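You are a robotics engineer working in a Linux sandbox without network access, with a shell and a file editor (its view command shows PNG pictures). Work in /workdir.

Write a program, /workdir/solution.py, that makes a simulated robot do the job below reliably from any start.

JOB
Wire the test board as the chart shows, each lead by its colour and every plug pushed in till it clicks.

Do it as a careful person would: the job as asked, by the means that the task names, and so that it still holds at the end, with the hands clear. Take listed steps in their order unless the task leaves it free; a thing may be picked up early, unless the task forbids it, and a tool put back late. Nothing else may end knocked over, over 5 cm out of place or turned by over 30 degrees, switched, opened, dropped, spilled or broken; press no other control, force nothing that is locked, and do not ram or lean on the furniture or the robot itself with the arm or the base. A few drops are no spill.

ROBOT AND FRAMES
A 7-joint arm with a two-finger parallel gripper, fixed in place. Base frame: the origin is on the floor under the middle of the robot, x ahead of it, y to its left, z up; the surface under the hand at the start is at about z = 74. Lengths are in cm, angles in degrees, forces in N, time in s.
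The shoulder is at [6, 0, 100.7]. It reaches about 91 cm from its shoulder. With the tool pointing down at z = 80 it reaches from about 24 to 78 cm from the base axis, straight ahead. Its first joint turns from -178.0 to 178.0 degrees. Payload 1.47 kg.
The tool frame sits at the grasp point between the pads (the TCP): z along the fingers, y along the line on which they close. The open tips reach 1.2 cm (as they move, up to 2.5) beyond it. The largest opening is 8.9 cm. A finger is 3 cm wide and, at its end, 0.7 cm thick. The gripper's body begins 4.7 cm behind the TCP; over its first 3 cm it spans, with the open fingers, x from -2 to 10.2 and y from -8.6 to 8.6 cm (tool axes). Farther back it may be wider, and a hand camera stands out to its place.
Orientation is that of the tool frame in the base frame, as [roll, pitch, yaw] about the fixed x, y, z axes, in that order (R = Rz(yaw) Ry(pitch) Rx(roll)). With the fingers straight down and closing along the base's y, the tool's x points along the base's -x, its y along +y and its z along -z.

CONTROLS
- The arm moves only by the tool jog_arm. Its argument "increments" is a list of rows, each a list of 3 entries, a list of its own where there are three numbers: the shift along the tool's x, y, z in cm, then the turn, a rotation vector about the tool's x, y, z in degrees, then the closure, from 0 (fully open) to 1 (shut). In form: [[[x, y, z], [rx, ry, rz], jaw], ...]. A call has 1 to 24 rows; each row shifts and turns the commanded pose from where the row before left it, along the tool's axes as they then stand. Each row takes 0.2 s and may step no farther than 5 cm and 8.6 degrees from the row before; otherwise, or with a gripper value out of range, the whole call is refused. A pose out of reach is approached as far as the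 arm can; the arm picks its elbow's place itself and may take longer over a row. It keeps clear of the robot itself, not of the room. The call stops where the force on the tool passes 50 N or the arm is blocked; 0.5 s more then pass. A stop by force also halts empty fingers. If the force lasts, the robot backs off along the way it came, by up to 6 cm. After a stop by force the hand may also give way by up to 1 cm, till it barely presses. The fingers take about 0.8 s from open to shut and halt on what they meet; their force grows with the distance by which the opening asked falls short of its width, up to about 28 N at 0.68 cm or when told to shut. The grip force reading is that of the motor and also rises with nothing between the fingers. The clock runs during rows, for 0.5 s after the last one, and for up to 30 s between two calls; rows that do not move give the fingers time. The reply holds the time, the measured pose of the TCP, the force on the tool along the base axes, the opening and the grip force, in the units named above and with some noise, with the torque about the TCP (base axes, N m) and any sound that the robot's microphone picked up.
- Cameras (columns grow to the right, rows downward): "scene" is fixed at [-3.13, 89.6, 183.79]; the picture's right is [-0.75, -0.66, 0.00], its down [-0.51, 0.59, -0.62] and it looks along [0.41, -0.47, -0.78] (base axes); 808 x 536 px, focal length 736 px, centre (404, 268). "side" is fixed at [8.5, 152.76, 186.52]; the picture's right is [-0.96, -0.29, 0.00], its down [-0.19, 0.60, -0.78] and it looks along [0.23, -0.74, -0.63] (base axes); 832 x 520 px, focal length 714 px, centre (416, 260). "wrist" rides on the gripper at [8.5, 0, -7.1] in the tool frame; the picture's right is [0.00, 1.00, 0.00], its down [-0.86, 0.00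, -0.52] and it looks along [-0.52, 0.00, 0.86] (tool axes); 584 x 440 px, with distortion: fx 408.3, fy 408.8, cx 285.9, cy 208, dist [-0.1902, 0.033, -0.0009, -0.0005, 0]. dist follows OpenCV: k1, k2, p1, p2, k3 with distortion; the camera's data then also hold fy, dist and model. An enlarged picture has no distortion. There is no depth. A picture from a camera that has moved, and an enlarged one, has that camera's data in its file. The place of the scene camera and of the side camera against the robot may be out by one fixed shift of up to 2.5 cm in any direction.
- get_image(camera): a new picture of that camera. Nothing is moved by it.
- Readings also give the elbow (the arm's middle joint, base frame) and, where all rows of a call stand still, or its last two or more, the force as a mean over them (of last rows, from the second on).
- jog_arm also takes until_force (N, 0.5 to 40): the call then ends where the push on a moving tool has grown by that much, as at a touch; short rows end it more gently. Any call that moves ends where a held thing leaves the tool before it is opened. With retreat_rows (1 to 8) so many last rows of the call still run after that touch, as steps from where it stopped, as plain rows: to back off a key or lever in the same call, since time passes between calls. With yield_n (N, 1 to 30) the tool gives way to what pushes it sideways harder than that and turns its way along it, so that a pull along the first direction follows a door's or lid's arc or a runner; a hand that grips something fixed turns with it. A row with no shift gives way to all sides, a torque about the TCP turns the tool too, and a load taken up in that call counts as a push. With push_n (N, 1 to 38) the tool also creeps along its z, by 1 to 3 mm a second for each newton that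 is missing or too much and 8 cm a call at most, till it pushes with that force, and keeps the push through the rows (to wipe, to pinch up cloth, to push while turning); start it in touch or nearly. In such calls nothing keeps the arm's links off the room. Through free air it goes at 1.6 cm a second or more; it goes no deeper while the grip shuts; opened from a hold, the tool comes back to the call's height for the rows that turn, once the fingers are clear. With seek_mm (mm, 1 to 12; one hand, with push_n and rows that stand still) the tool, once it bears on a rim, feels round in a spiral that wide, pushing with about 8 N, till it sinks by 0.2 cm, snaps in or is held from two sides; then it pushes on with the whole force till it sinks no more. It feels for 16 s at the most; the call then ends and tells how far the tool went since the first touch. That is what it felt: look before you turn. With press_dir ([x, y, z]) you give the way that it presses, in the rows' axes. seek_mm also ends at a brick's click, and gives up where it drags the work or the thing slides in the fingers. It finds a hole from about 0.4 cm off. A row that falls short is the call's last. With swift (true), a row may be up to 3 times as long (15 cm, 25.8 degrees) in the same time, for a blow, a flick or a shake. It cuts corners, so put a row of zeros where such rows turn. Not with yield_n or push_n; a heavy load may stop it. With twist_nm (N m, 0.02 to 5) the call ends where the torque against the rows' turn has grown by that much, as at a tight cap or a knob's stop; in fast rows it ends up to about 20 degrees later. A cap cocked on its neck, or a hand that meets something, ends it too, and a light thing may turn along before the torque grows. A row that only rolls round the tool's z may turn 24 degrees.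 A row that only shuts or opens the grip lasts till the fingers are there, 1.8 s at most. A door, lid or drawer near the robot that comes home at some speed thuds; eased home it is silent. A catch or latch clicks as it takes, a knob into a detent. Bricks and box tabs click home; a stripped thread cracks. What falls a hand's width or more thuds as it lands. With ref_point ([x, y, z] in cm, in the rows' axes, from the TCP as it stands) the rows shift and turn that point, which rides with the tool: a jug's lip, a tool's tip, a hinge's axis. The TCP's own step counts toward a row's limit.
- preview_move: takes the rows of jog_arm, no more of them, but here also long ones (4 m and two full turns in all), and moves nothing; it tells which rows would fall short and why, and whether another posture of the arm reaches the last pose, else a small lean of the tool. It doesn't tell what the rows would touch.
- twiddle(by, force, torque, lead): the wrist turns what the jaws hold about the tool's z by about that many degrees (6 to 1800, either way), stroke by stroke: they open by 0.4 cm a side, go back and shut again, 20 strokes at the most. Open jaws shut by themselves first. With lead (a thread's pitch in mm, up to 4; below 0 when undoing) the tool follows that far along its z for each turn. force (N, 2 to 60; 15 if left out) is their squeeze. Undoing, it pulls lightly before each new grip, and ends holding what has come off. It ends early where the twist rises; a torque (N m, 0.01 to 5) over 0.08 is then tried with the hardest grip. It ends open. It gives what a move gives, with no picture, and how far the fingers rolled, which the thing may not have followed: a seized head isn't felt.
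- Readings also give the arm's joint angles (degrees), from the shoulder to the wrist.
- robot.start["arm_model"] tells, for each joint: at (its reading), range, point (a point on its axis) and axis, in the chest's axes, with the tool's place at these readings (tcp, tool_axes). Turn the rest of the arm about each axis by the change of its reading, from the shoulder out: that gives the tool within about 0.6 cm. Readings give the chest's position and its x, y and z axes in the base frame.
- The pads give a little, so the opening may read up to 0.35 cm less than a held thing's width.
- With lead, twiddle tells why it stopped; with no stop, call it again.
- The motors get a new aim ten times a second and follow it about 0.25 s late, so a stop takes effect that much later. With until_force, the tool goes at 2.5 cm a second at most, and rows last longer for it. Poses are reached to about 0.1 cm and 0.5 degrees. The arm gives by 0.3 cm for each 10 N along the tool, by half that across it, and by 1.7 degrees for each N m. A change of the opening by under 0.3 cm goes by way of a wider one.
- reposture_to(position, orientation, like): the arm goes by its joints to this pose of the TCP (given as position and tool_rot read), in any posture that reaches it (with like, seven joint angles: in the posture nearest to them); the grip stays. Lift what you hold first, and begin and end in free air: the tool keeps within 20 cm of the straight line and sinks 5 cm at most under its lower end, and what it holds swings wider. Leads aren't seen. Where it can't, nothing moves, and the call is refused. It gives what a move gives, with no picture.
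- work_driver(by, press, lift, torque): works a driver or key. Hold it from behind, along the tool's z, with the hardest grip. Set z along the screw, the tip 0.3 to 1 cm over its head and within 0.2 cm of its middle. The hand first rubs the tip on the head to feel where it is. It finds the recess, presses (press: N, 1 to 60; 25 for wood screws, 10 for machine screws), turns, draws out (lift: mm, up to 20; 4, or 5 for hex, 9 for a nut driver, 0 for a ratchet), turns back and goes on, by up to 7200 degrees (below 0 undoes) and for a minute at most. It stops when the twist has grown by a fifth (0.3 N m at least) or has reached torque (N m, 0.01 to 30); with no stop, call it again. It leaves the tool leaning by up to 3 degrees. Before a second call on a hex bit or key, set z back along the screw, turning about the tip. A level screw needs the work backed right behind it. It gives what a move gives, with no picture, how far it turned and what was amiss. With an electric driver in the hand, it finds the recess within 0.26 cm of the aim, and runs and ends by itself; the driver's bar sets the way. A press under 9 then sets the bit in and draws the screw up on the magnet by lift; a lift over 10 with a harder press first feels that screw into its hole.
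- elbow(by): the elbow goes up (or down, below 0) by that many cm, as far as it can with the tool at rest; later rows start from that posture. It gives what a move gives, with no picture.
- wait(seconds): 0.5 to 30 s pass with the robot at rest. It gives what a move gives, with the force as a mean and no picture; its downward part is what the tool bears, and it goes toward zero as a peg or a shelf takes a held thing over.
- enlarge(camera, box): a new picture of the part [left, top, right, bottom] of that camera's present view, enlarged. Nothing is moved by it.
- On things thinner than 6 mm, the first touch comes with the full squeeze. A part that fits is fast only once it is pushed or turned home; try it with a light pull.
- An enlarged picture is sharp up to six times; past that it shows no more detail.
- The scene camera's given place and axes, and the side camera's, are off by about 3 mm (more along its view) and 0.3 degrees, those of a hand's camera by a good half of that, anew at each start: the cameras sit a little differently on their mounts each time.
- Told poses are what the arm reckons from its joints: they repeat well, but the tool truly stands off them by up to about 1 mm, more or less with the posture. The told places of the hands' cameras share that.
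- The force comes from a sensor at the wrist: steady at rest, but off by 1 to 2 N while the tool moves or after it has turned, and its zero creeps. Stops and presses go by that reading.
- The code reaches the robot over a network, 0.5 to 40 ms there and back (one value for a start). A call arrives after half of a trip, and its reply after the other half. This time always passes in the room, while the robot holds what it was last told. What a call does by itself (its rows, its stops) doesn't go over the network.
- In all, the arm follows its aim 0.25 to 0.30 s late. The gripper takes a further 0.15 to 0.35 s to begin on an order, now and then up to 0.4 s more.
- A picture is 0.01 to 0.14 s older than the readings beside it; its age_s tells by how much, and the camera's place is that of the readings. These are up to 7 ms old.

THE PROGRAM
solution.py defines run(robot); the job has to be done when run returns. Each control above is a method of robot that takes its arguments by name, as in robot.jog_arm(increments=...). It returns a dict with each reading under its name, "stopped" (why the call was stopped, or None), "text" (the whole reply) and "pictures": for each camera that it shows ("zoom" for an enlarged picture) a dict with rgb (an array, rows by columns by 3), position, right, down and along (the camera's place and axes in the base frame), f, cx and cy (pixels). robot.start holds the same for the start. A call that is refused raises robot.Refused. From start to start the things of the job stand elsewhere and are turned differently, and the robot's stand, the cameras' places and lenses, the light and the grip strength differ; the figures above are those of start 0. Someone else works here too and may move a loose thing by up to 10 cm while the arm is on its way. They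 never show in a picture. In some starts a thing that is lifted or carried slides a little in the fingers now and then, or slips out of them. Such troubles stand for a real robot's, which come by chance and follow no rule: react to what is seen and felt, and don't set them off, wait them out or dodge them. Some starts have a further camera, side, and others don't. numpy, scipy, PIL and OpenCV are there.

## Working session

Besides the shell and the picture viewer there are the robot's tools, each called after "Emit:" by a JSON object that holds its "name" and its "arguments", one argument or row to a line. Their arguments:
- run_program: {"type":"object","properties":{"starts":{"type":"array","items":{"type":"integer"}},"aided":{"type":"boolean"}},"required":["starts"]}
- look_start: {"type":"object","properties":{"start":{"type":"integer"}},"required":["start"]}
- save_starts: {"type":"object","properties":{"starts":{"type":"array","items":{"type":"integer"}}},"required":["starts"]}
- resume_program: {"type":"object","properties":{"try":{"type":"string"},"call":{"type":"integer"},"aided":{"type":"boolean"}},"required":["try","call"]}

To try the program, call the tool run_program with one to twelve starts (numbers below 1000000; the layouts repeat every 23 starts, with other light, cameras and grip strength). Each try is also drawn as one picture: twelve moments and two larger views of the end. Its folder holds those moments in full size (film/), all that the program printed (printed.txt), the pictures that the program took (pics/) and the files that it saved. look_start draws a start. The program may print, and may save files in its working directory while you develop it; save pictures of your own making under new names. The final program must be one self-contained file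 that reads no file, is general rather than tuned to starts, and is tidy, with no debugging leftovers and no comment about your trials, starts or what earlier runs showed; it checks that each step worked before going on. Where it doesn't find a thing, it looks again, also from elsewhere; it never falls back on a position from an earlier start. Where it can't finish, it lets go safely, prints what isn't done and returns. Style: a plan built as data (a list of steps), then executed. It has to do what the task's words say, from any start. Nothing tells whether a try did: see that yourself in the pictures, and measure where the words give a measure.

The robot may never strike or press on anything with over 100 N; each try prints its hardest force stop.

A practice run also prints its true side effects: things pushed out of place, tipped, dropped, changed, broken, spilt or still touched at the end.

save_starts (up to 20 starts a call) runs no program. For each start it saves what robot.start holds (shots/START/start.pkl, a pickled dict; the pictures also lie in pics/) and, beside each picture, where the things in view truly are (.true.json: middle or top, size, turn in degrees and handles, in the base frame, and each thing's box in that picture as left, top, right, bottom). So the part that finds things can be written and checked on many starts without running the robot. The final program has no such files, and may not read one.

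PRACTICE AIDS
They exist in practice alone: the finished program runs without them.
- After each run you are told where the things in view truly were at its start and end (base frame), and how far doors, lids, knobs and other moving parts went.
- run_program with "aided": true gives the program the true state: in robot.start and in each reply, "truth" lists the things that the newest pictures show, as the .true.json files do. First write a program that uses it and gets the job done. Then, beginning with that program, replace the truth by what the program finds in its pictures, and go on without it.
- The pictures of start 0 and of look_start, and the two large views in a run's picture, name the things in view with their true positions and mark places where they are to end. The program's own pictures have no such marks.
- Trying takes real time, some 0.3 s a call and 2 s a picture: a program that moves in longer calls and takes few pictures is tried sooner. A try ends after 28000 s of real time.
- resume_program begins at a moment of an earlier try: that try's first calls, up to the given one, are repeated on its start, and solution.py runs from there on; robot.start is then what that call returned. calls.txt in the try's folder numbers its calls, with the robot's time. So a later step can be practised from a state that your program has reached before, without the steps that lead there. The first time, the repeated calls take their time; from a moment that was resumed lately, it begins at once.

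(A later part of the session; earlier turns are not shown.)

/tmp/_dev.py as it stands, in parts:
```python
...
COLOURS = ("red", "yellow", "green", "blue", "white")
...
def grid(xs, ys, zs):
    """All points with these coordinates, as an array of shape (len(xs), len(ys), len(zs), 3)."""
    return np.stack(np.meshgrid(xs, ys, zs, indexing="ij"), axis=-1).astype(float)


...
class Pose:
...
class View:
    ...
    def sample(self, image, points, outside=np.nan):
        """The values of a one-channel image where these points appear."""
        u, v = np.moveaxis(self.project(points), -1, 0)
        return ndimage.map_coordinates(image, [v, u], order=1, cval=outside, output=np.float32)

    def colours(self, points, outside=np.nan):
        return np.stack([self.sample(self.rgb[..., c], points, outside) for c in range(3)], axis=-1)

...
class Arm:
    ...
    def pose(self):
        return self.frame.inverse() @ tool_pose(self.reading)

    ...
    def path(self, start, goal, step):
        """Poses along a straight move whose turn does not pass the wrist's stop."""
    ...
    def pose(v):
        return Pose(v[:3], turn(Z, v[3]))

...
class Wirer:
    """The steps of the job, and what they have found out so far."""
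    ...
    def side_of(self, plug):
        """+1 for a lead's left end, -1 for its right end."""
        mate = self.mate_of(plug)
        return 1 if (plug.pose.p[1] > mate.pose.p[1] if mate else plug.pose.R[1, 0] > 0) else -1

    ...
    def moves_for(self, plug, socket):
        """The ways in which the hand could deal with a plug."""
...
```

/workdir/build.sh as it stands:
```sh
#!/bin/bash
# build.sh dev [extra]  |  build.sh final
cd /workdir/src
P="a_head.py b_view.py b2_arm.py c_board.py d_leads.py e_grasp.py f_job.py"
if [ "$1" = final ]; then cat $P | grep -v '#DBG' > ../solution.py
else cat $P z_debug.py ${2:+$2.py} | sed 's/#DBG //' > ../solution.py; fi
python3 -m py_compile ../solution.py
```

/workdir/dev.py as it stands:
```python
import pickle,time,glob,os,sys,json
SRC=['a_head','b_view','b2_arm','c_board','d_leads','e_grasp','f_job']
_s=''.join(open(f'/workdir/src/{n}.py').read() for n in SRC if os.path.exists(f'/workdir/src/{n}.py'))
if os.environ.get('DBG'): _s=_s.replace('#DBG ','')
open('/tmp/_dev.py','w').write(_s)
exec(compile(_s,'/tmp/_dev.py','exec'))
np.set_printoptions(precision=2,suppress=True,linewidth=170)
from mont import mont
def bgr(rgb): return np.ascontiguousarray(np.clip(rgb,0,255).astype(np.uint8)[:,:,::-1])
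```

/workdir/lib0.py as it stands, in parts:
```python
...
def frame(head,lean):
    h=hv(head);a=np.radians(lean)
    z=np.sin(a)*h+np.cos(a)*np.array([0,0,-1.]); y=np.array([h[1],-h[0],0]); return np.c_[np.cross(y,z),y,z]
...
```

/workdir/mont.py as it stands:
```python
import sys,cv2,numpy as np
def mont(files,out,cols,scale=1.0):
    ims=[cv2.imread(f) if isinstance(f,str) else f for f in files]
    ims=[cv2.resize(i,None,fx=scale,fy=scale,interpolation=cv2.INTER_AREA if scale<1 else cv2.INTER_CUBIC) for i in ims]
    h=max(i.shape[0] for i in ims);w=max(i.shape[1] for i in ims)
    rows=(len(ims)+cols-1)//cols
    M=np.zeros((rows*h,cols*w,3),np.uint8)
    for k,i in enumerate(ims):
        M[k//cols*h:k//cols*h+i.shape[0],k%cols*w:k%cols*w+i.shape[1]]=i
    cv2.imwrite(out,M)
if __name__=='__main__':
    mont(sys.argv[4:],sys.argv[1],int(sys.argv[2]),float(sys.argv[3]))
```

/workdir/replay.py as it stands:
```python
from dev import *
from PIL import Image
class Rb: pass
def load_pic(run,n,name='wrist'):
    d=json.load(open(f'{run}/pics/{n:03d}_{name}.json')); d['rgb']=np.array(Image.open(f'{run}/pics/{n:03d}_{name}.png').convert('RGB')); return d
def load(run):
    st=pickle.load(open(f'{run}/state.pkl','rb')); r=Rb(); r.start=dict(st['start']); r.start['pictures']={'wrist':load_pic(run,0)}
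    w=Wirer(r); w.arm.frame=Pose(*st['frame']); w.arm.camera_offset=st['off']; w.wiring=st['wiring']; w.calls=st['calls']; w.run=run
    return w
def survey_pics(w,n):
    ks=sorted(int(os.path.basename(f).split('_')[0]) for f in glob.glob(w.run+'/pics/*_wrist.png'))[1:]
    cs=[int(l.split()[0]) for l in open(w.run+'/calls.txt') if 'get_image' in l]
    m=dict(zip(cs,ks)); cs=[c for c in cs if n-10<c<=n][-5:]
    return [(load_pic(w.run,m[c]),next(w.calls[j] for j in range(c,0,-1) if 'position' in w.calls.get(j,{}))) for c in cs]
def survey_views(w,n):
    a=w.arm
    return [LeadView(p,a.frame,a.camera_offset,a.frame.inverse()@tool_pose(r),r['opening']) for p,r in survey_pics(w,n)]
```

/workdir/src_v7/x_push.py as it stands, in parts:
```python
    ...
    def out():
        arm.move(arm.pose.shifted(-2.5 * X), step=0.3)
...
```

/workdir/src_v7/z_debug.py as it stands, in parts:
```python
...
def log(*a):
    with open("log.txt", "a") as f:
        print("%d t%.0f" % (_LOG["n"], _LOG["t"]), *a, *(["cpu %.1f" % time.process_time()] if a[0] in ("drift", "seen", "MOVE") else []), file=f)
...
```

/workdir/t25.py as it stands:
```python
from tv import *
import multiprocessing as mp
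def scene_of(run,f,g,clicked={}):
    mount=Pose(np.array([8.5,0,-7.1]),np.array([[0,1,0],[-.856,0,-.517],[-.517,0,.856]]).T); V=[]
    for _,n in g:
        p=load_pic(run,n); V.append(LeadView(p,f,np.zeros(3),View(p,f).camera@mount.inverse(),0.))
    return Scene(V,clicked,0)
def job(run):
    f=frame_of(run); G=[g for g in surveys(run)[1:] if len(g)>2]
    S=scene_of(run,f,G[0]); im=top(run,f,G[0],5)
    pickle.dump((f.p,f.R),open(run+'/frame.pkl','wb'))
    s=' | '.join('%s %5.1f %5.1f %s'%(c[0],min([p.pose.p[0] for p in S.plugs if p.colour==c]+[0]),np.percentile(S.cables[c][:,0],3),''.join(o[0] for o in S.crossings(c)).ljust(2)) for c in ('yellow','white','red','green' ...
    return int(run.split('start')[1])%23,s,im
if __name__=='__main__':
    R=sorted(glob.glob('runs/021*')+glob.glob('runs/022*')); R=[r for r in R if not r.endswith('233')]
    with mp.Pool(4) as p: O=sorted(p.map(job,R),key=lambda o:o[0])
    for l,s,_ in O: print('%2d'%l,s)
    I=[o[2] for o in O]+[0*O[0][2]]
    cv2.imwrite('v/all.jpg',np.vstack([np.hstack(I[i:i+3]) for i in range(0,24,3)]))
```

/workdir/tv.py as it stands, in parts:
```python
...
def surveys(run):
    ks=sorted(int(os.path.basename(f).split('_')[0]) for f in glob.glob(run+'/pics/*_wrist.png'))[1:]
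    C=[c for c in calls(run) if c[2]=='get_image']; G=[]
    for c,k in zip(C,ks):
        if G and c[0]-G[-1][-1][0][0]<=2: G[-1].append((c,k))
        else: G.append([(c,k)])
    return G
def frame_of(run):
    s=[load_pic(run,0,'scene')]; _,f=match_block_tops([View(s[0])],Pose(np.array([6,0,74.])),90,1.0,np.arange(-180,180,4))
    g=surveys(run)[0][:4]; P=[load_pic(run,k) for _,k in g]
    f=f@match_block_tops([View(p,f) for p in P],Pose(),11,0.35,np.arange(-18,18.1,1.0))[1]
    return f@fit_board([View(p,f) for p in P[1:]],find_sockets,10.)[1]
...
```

View /workdir/v/m.jpg

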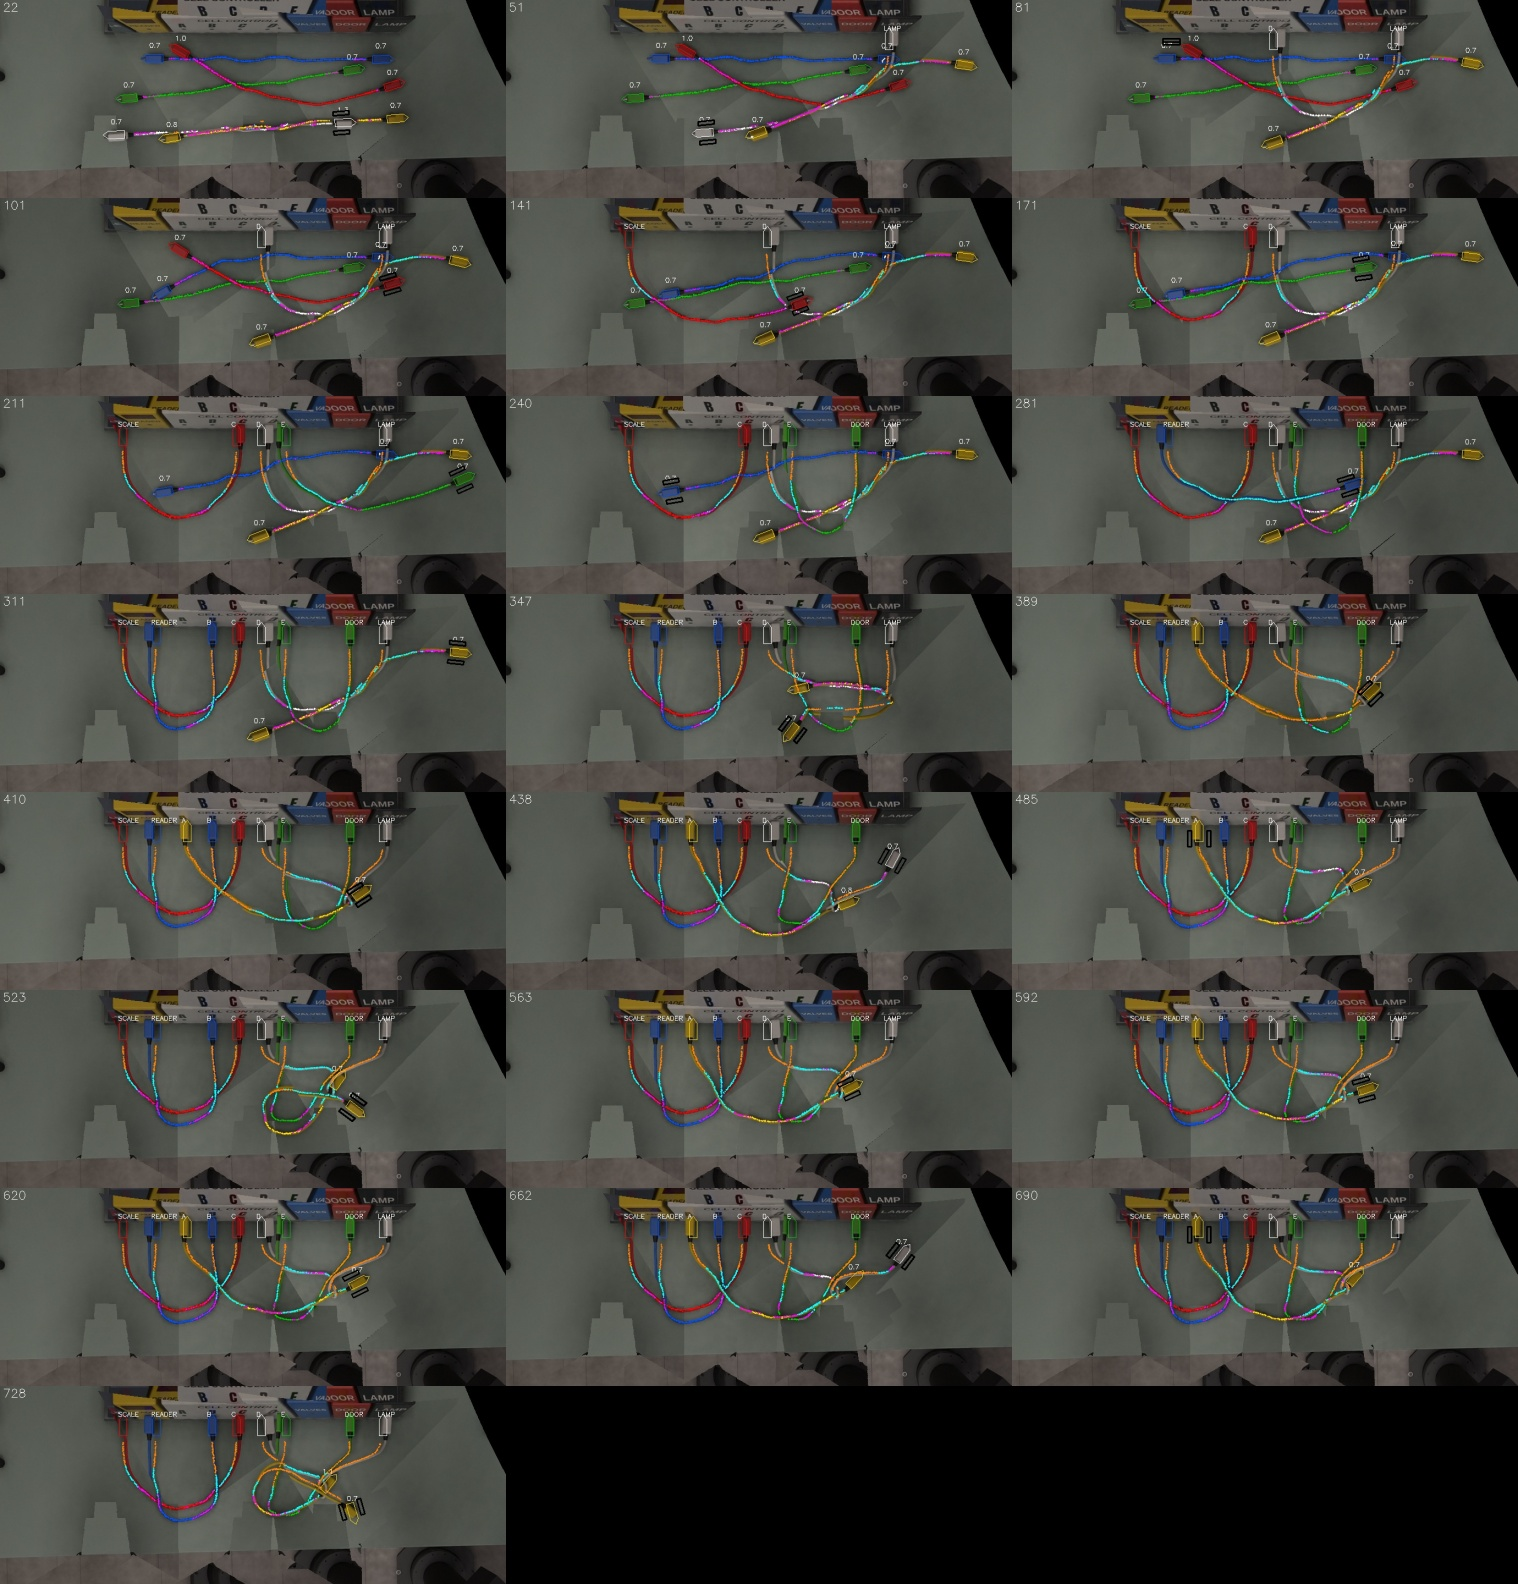

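```bash
cd /workdir && ls -d runs/*start15 runs/*start38 runs/*start245; cat > t28.py <<'E'
from replay import *
I=[]
for run,n in [(a.split(':')[0],int(a.split(':')[1])) for a in sys.argv[2:]]:
    w=load(run); V=survey_views(w,n); k=22
    P=grid(np.arange(-12,-23,-1/k),np.arange(30,-32,-1/k),[0.4])[:,:,0]
    for pick in ((0,2,4),(1,3)):
        im=np.zeros(P.shape[:2]+(3,),np.float32); best=np.full(P.shape[:2],1e9)
        for v in [V[i] for i in pick]:
            d=np.linalg.norm(P-v.camera.p,axis=-1); d[v.sample(v.hand.astype(np.uint8),P,1.)>0]=1e9; m=d<best; best[m]=d[m]; im[m]=v.colours(P[m],0)
        I.append(bgr(im*1.4))
cv2.imwrite(sys.argv[1],np.vstack(I))
E
python3 t28.py v/tw.jpg runs/026_start245:22 runs/020_start38:22; python3 mont.py v/m.jpg 3 0.55 $(ls runs/020_start38/scene_*.jpg | sort -t_ -k3 -n);  grep -E 'MOVE|TROUBLE|SNAG|REFUSED' runs/020_start38/log.txt | cut -c1-120
```

```text
runs/011_start15
runs/013_start15
runs/015_start15
runs/016_start15
runs/020_start38
runs/022_start245
runs/023_start245
runs/024_start245
runs/026_start245
22 t29 MOVE green [ -6.64 -18.23   0.69] DOOR None cost 0.69 o 2.1 slide 0.0 tool [ -6.97 -17.07   2.88] lean 20 roll 0 
50 t81 MOVE green [-10.69  17.1    0.69] E None cost 0.03 o 2.8 slide 0.0 tool [-10.6   15.9    2.88] lean 20 roll 0 hel
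80 t146 MOVE blue [ -4.69 -23.32   0.7 ] None None cost 3.54 o 0.0 slide 0.0 tool [ -3.6  -20.12   2.67] lean 0 roll -25
100 t188 MOVE blue [ -9.34 -23.01   0.69] READER [ -8.  -12.4  46. ] cost 0.30 o 2.8 slide 0.0 tool [ -9.18 -21.61   2.9
141 t295 MOVE blue [-10.59 -12.42   0.69] B None cost 0.03 o 2.8 slide 0.0 tool [-11.34 -11.5    2.88] lean 20 roll 0 he
175 t364 MOVE white [-18.38  24.23   0.7 ] D [ -8.  -28.5  46. ] cost 0.03 o 2.8 slide 0.0 tool [-18.4   23.04   2.88] l
218 t496 MOVE white [ -9.89 -33.69   0.7 ] LAMP None cost 0.03 o 2.8 slide 0.0 tool [-10.29 -32.56   2.88] lean 20 roll 
246 t555 MOVE red [-13.25 -27.6    0.7 ] SCALE [-10.5  -9.4  46. ] cost 0.03 o 2.8 slide 0.0 tool [-13.57 -26.45   2.88]
287 t665 MOVE red [-12.62  -8.66   0.7 ] C None cost 2.38 o 2.8 slide -4.0 tool [-13.01  -7.53   2.88] lean 20 roll 0 he
317 t723 MOVE yellow [-21.03  13.54   0.7 ] A [-15.5 -21.   46. ] cost 0.38 o 2.1 slide 0.0 tool [-20.97  14.73   2.88] 
317 t723 TROUBLE a pose is out of reach
328 t738 MOVE yellow [-16.65   4.85   0.7 ] A [-15.5 -21.   46. ] cost 0.51 o 2.8 slide 0.0 tool [-16.1    5.64   3.  ] 
369 t844 MOVE yellow [-15.42 -16.95   0.7 ] VALVES None cost 4.08 o 2.1 slide 5.5 tool [-15.88 -16.14   3.22] lean 12 ro
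```

View /workdir/v/tw.jpg

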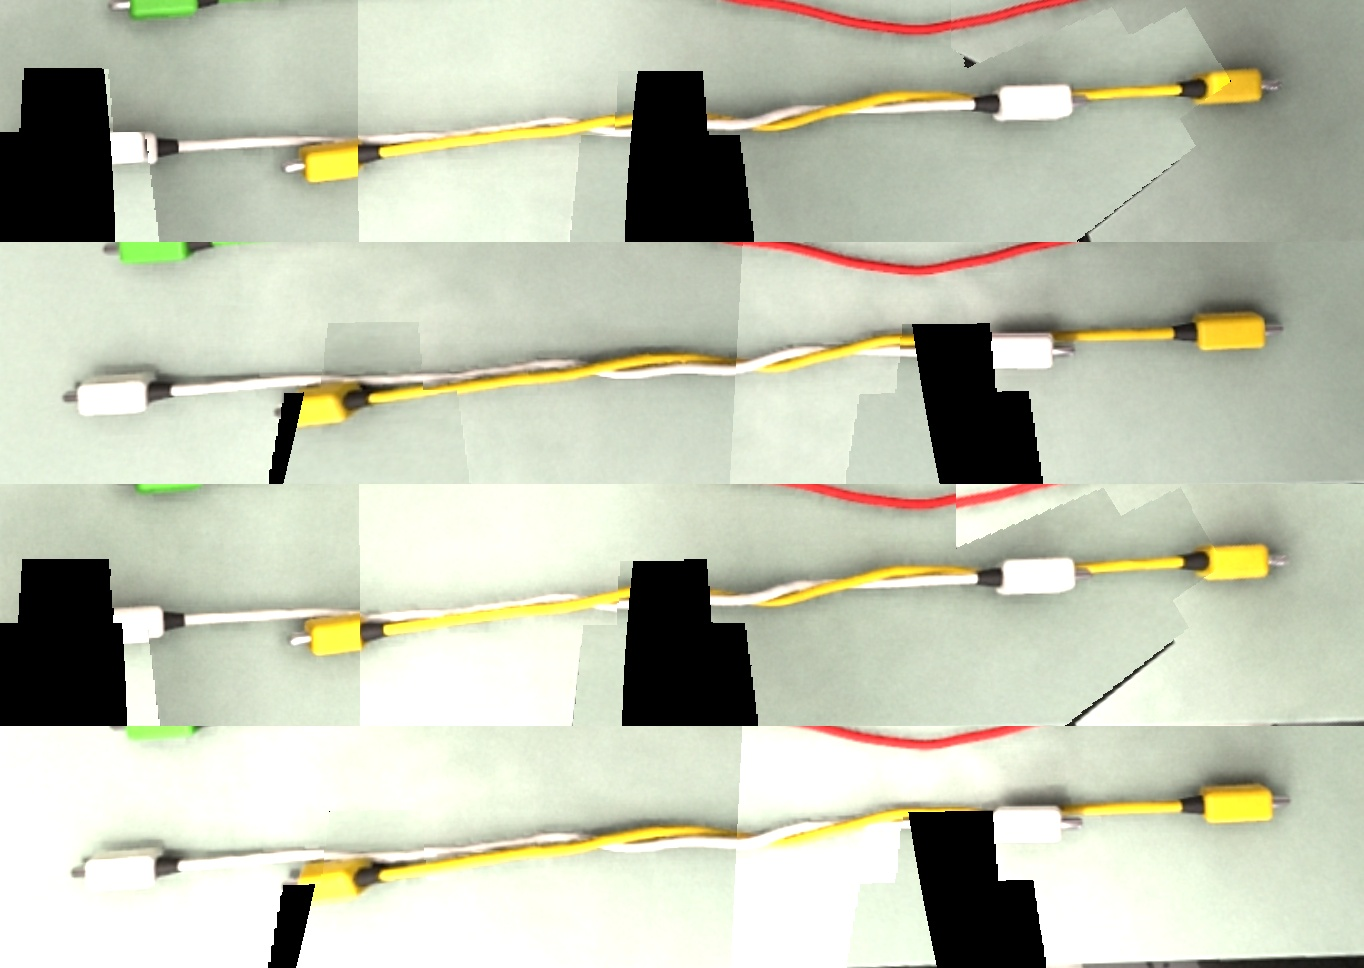

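View /workdir/v/m.jpg

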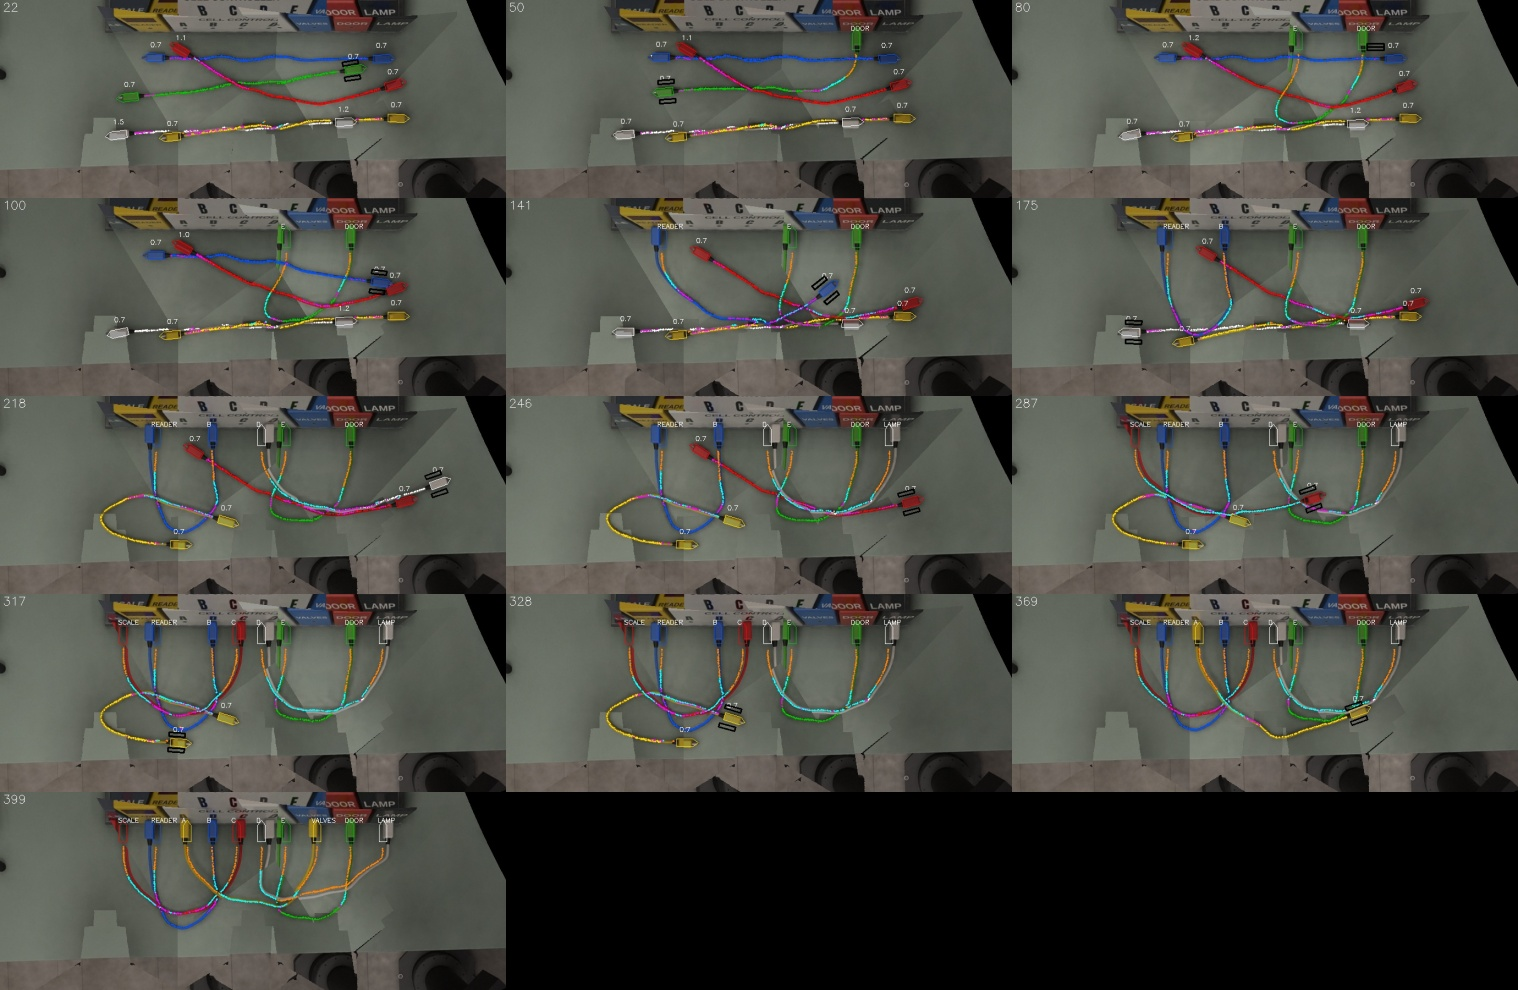

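```bash
cd /workdir && cat > t29.py <<'E'
from t25 import *
def job2(run):
    f=Pose(*pickle.load(open(run+'/frame.pkl','rb'))) if os.path.exists(run+'/frame.pkl') else frame_of(run)
    G=[g for g in surveys(run)[1:] if len(g)>4]; S=scene_of(run,f,G[0]); out=[]
    pickle.dump(dict(cables=S.cables,plugs=[(p.colour,p.pose.p,p.pose.R) for p in S.plugs]),open(run+'/scene0.pkl','wb'))
    for a,b in itertools.combinations(COLOURS,2):
        A,B=S.cables[a][:,:2],S.cables[b][:,:2]; s=''
        for r in (0.5,0.7,0.9):
            near=np.r_[A[cKDTree(B).query(A)[0]<r],B[cKDTree(A).query(B)[0]<r]]
            s+=' %2d'%len(np.unique(np.round(near[:,1])))
        if len(near)>8: out.append(a[0]+b[0]+s)
    return '%2d '%(int(run.split('start')[1])%23)+' | '.join(out)
if __name__=='__main__':
    R=sorted(glob.glob('runs/021*')+glob.glob('runs/022*'))
    with mp.Pool(2) as p:
        for o in sorted(p.map(job2,R)): print(o,flush=True)
E
OMP_NUM_THREADS=1 timeout 570 python3 t29.py; cat src/x_push.py | head -20
```

```text
 0 rg  2  3  3 | rw  1  4  5
 1 ry  1  3  4 | yw  3  3  3
 2 rb  2  5  5 | yg  3  4  4 | gw  0  3  5
 3 rw  2  4  5 | yw  6  8  8
 3 rw  3  4  6 | yw  5  7  8
 4 gb  5  6  7
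 5 
 6 
 7 rg  3  4  5
 8 yw  0  0  5 | gb  0  0  2
 9 rg  3  4  4 | rb  1  4  6 | yw  0  4  6 | gb  3  4  4
10 ry  0  2  3 | rw  7 11 13
11 yw  2  2  4
12 
13 ry  2  2  3 | rg  0  3  3 | rw  0  3  4
14 rg  1  4  5 | rb  4  5  7 | yw  6 11 11
15 rg  2  3  5 | rb  2  3  4 | yw 16 20 22
16 
17 rg  0  3  3
18 
19 
20 gb  6  7  9
21 gb  5  5  5
22 


def restore(robot, run, n):
    st = pickle.load(open(f"/workdir/runs/{run}/state.pkl", "rb"))
    now = robot.start
    class R: pass
    first = R(); first.start = st["start"]
    arm = Arm(first); arm.robot = Logged(robot); arm.reading = now
    arm.frame = Pose(*st["frame"]); arm.camera_offset = st["off"]; arm.jaw = 1.0
    d = pickle.load(open(f"/workdir/runs/{run}/hand_{n:03d}.pkl", "rb"))
    return arm, Pose(*d["held"])

def state(arm, name, home, held, colour=None):
    out = ""
    if colour:
        T = arm.robot.get_image(camera="wrist")["truth"]
        T = T.get("things", T) if isinstance(T, dict) else T
        E = arm.pose @ held
        t = min((t for t in T if t["name"].endswith("plug")), key=lambda t: np.linalg.norm(arm.frame.local(t["centre"]) - E.p))
        out = "true %s tilt %s inhand %s" % (arm.frame.local(t["centre"]), t["tilt"], E.local(arm.frame.local(t["centre"])))
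```

Emit:
{"name": "save_starts", "arguments": {
  "starts": [1004,1027,1050,1073,1096,1119,1142,1165,1188,1211,1234,1257,1280,1303,1326,1349,1372,1395,1418,1441]
}}

```text
shots/1004: start.pkl, pics/000_scene.true.json, pics/000_wrist.true.json, pics/000_side.true.json
shots/1027: start.pkl, pics/000_scene.true.json, pics/000_wrist.true.json, pics/000_side.true.json
shots/1050: start.pkl, pics/000_scene.true.json, pics/000_wrist.true.json, pics/000_side.true.json
shots/1073: start.pkl, pics/000_scene.true.json, pics/000_wrist.true.json, pics/000_side.true.json
shots/1096: start.pkl, pics/000_scene.true.json, pics/000_wrist.true.json, pics/000_side.true.json
shots/1119: start.pkl, pics/000_scene.true.json, pics/000_wrist.true.json, pics/000_side.true.json
shots/1142: start.pkl, pics/000_scene.true.json, pics/000_wrist.true.json, pics/000_side.true.json
shots/1165: start.pkl, pics/000_scene.true.json, pics/000_wrist.true.json, pics/000_side.true.json
shots/1188: start.pkl, pics/000_scene.true.json, pics/000_wrist.true.json, pics/000_side.true.json
shots/1211: start.pkl, pics/000_scene.true.json, pics/000_wrist.true.json, pics/000_side.true.json
shots/1234: start.pkl, pics/000_scene.true.json, pics/000_wrist.true.json, pics/000_side.true.json
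shots/1257: start.pkl, pics/000_scene.true.json, pics/000_wrist.true.json, pics/000_side.true.json
shots/1280: start.pkl, pics/000_scene.true.json, pics/000_wrist.true.json, pics/000_side.true.json
shots/1303: start.pkl, pics/000_scene.true.json, pics/000_wrist.true.json, pics/000_side.true.json
shots/1326: start.pkl, pics/000_scene.true.json, pics/000_wrist.true.json, pics/000_side.true.json
shots/1349: start.pkl, pics/000_scene.true.json, pics/000_wrist.true.json, pics/000_side.true.json
shots/1372: start.pkl, pics/000_scene.true.json, pics/000_wrist.true.json, pics/000_side.true.json
shots/1395: start.pkl, pics/000_scene.true.json, pics/000_wrist.true.json, pics/000_side.true.json
shots/1418: start.pkl, pics/000_scene.true.json, pics/000_wrist.true.json, pics/000_side.true.json
shots/1441: start.pkl, pics/000_scene.true.json, pics/000_wrist.true.json, pics/000_side.true.json
```

```bash
cd /workdir && cat > src/x_twist.py <<'E'


def choose_first(self):
    if getattr(self, "went", 0): raise SystemExit("experiment over")
    self.went = 1
    k = int(abs(self.robot.start["pictures"]["scene"]["position"][0]) * 100 + 0.5) % 4
    colour, side = [("white", 1), ("white", -1), ("yellow", 1), ("yellow", -1)][k]
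    log("STRATEGY", colour, side)
    plug = next(p for p in self.scene.loose if p.colour == colour and self.side_of(p) == side)
    return next(self.moves_for(plug, None))
Wirer.choose_move = choose_first
E
./build.sh dev x_twist; python3 - <<'E'
import pickle
for s in range(1004,1442,23):
    st=pickle.load(open(f'/workdir/shots/{s}/start.pkl','rb')); print(s,int(abs(st["pictures"]["scene"]["position"][0])*100+0.5)%4,end='; ')
E
```

```text
1004 3; 1027 2; 1050 3; 1073 0; 1096 2; 1119 2; 1142 3; 1165 3; 1188 0; 1211 2; 1234 2; 1257 0; 1280 3; 1303 0; 1326 2; 1349 2; 1372 1; 1395 1; 1418 0; 1441 1; 
```

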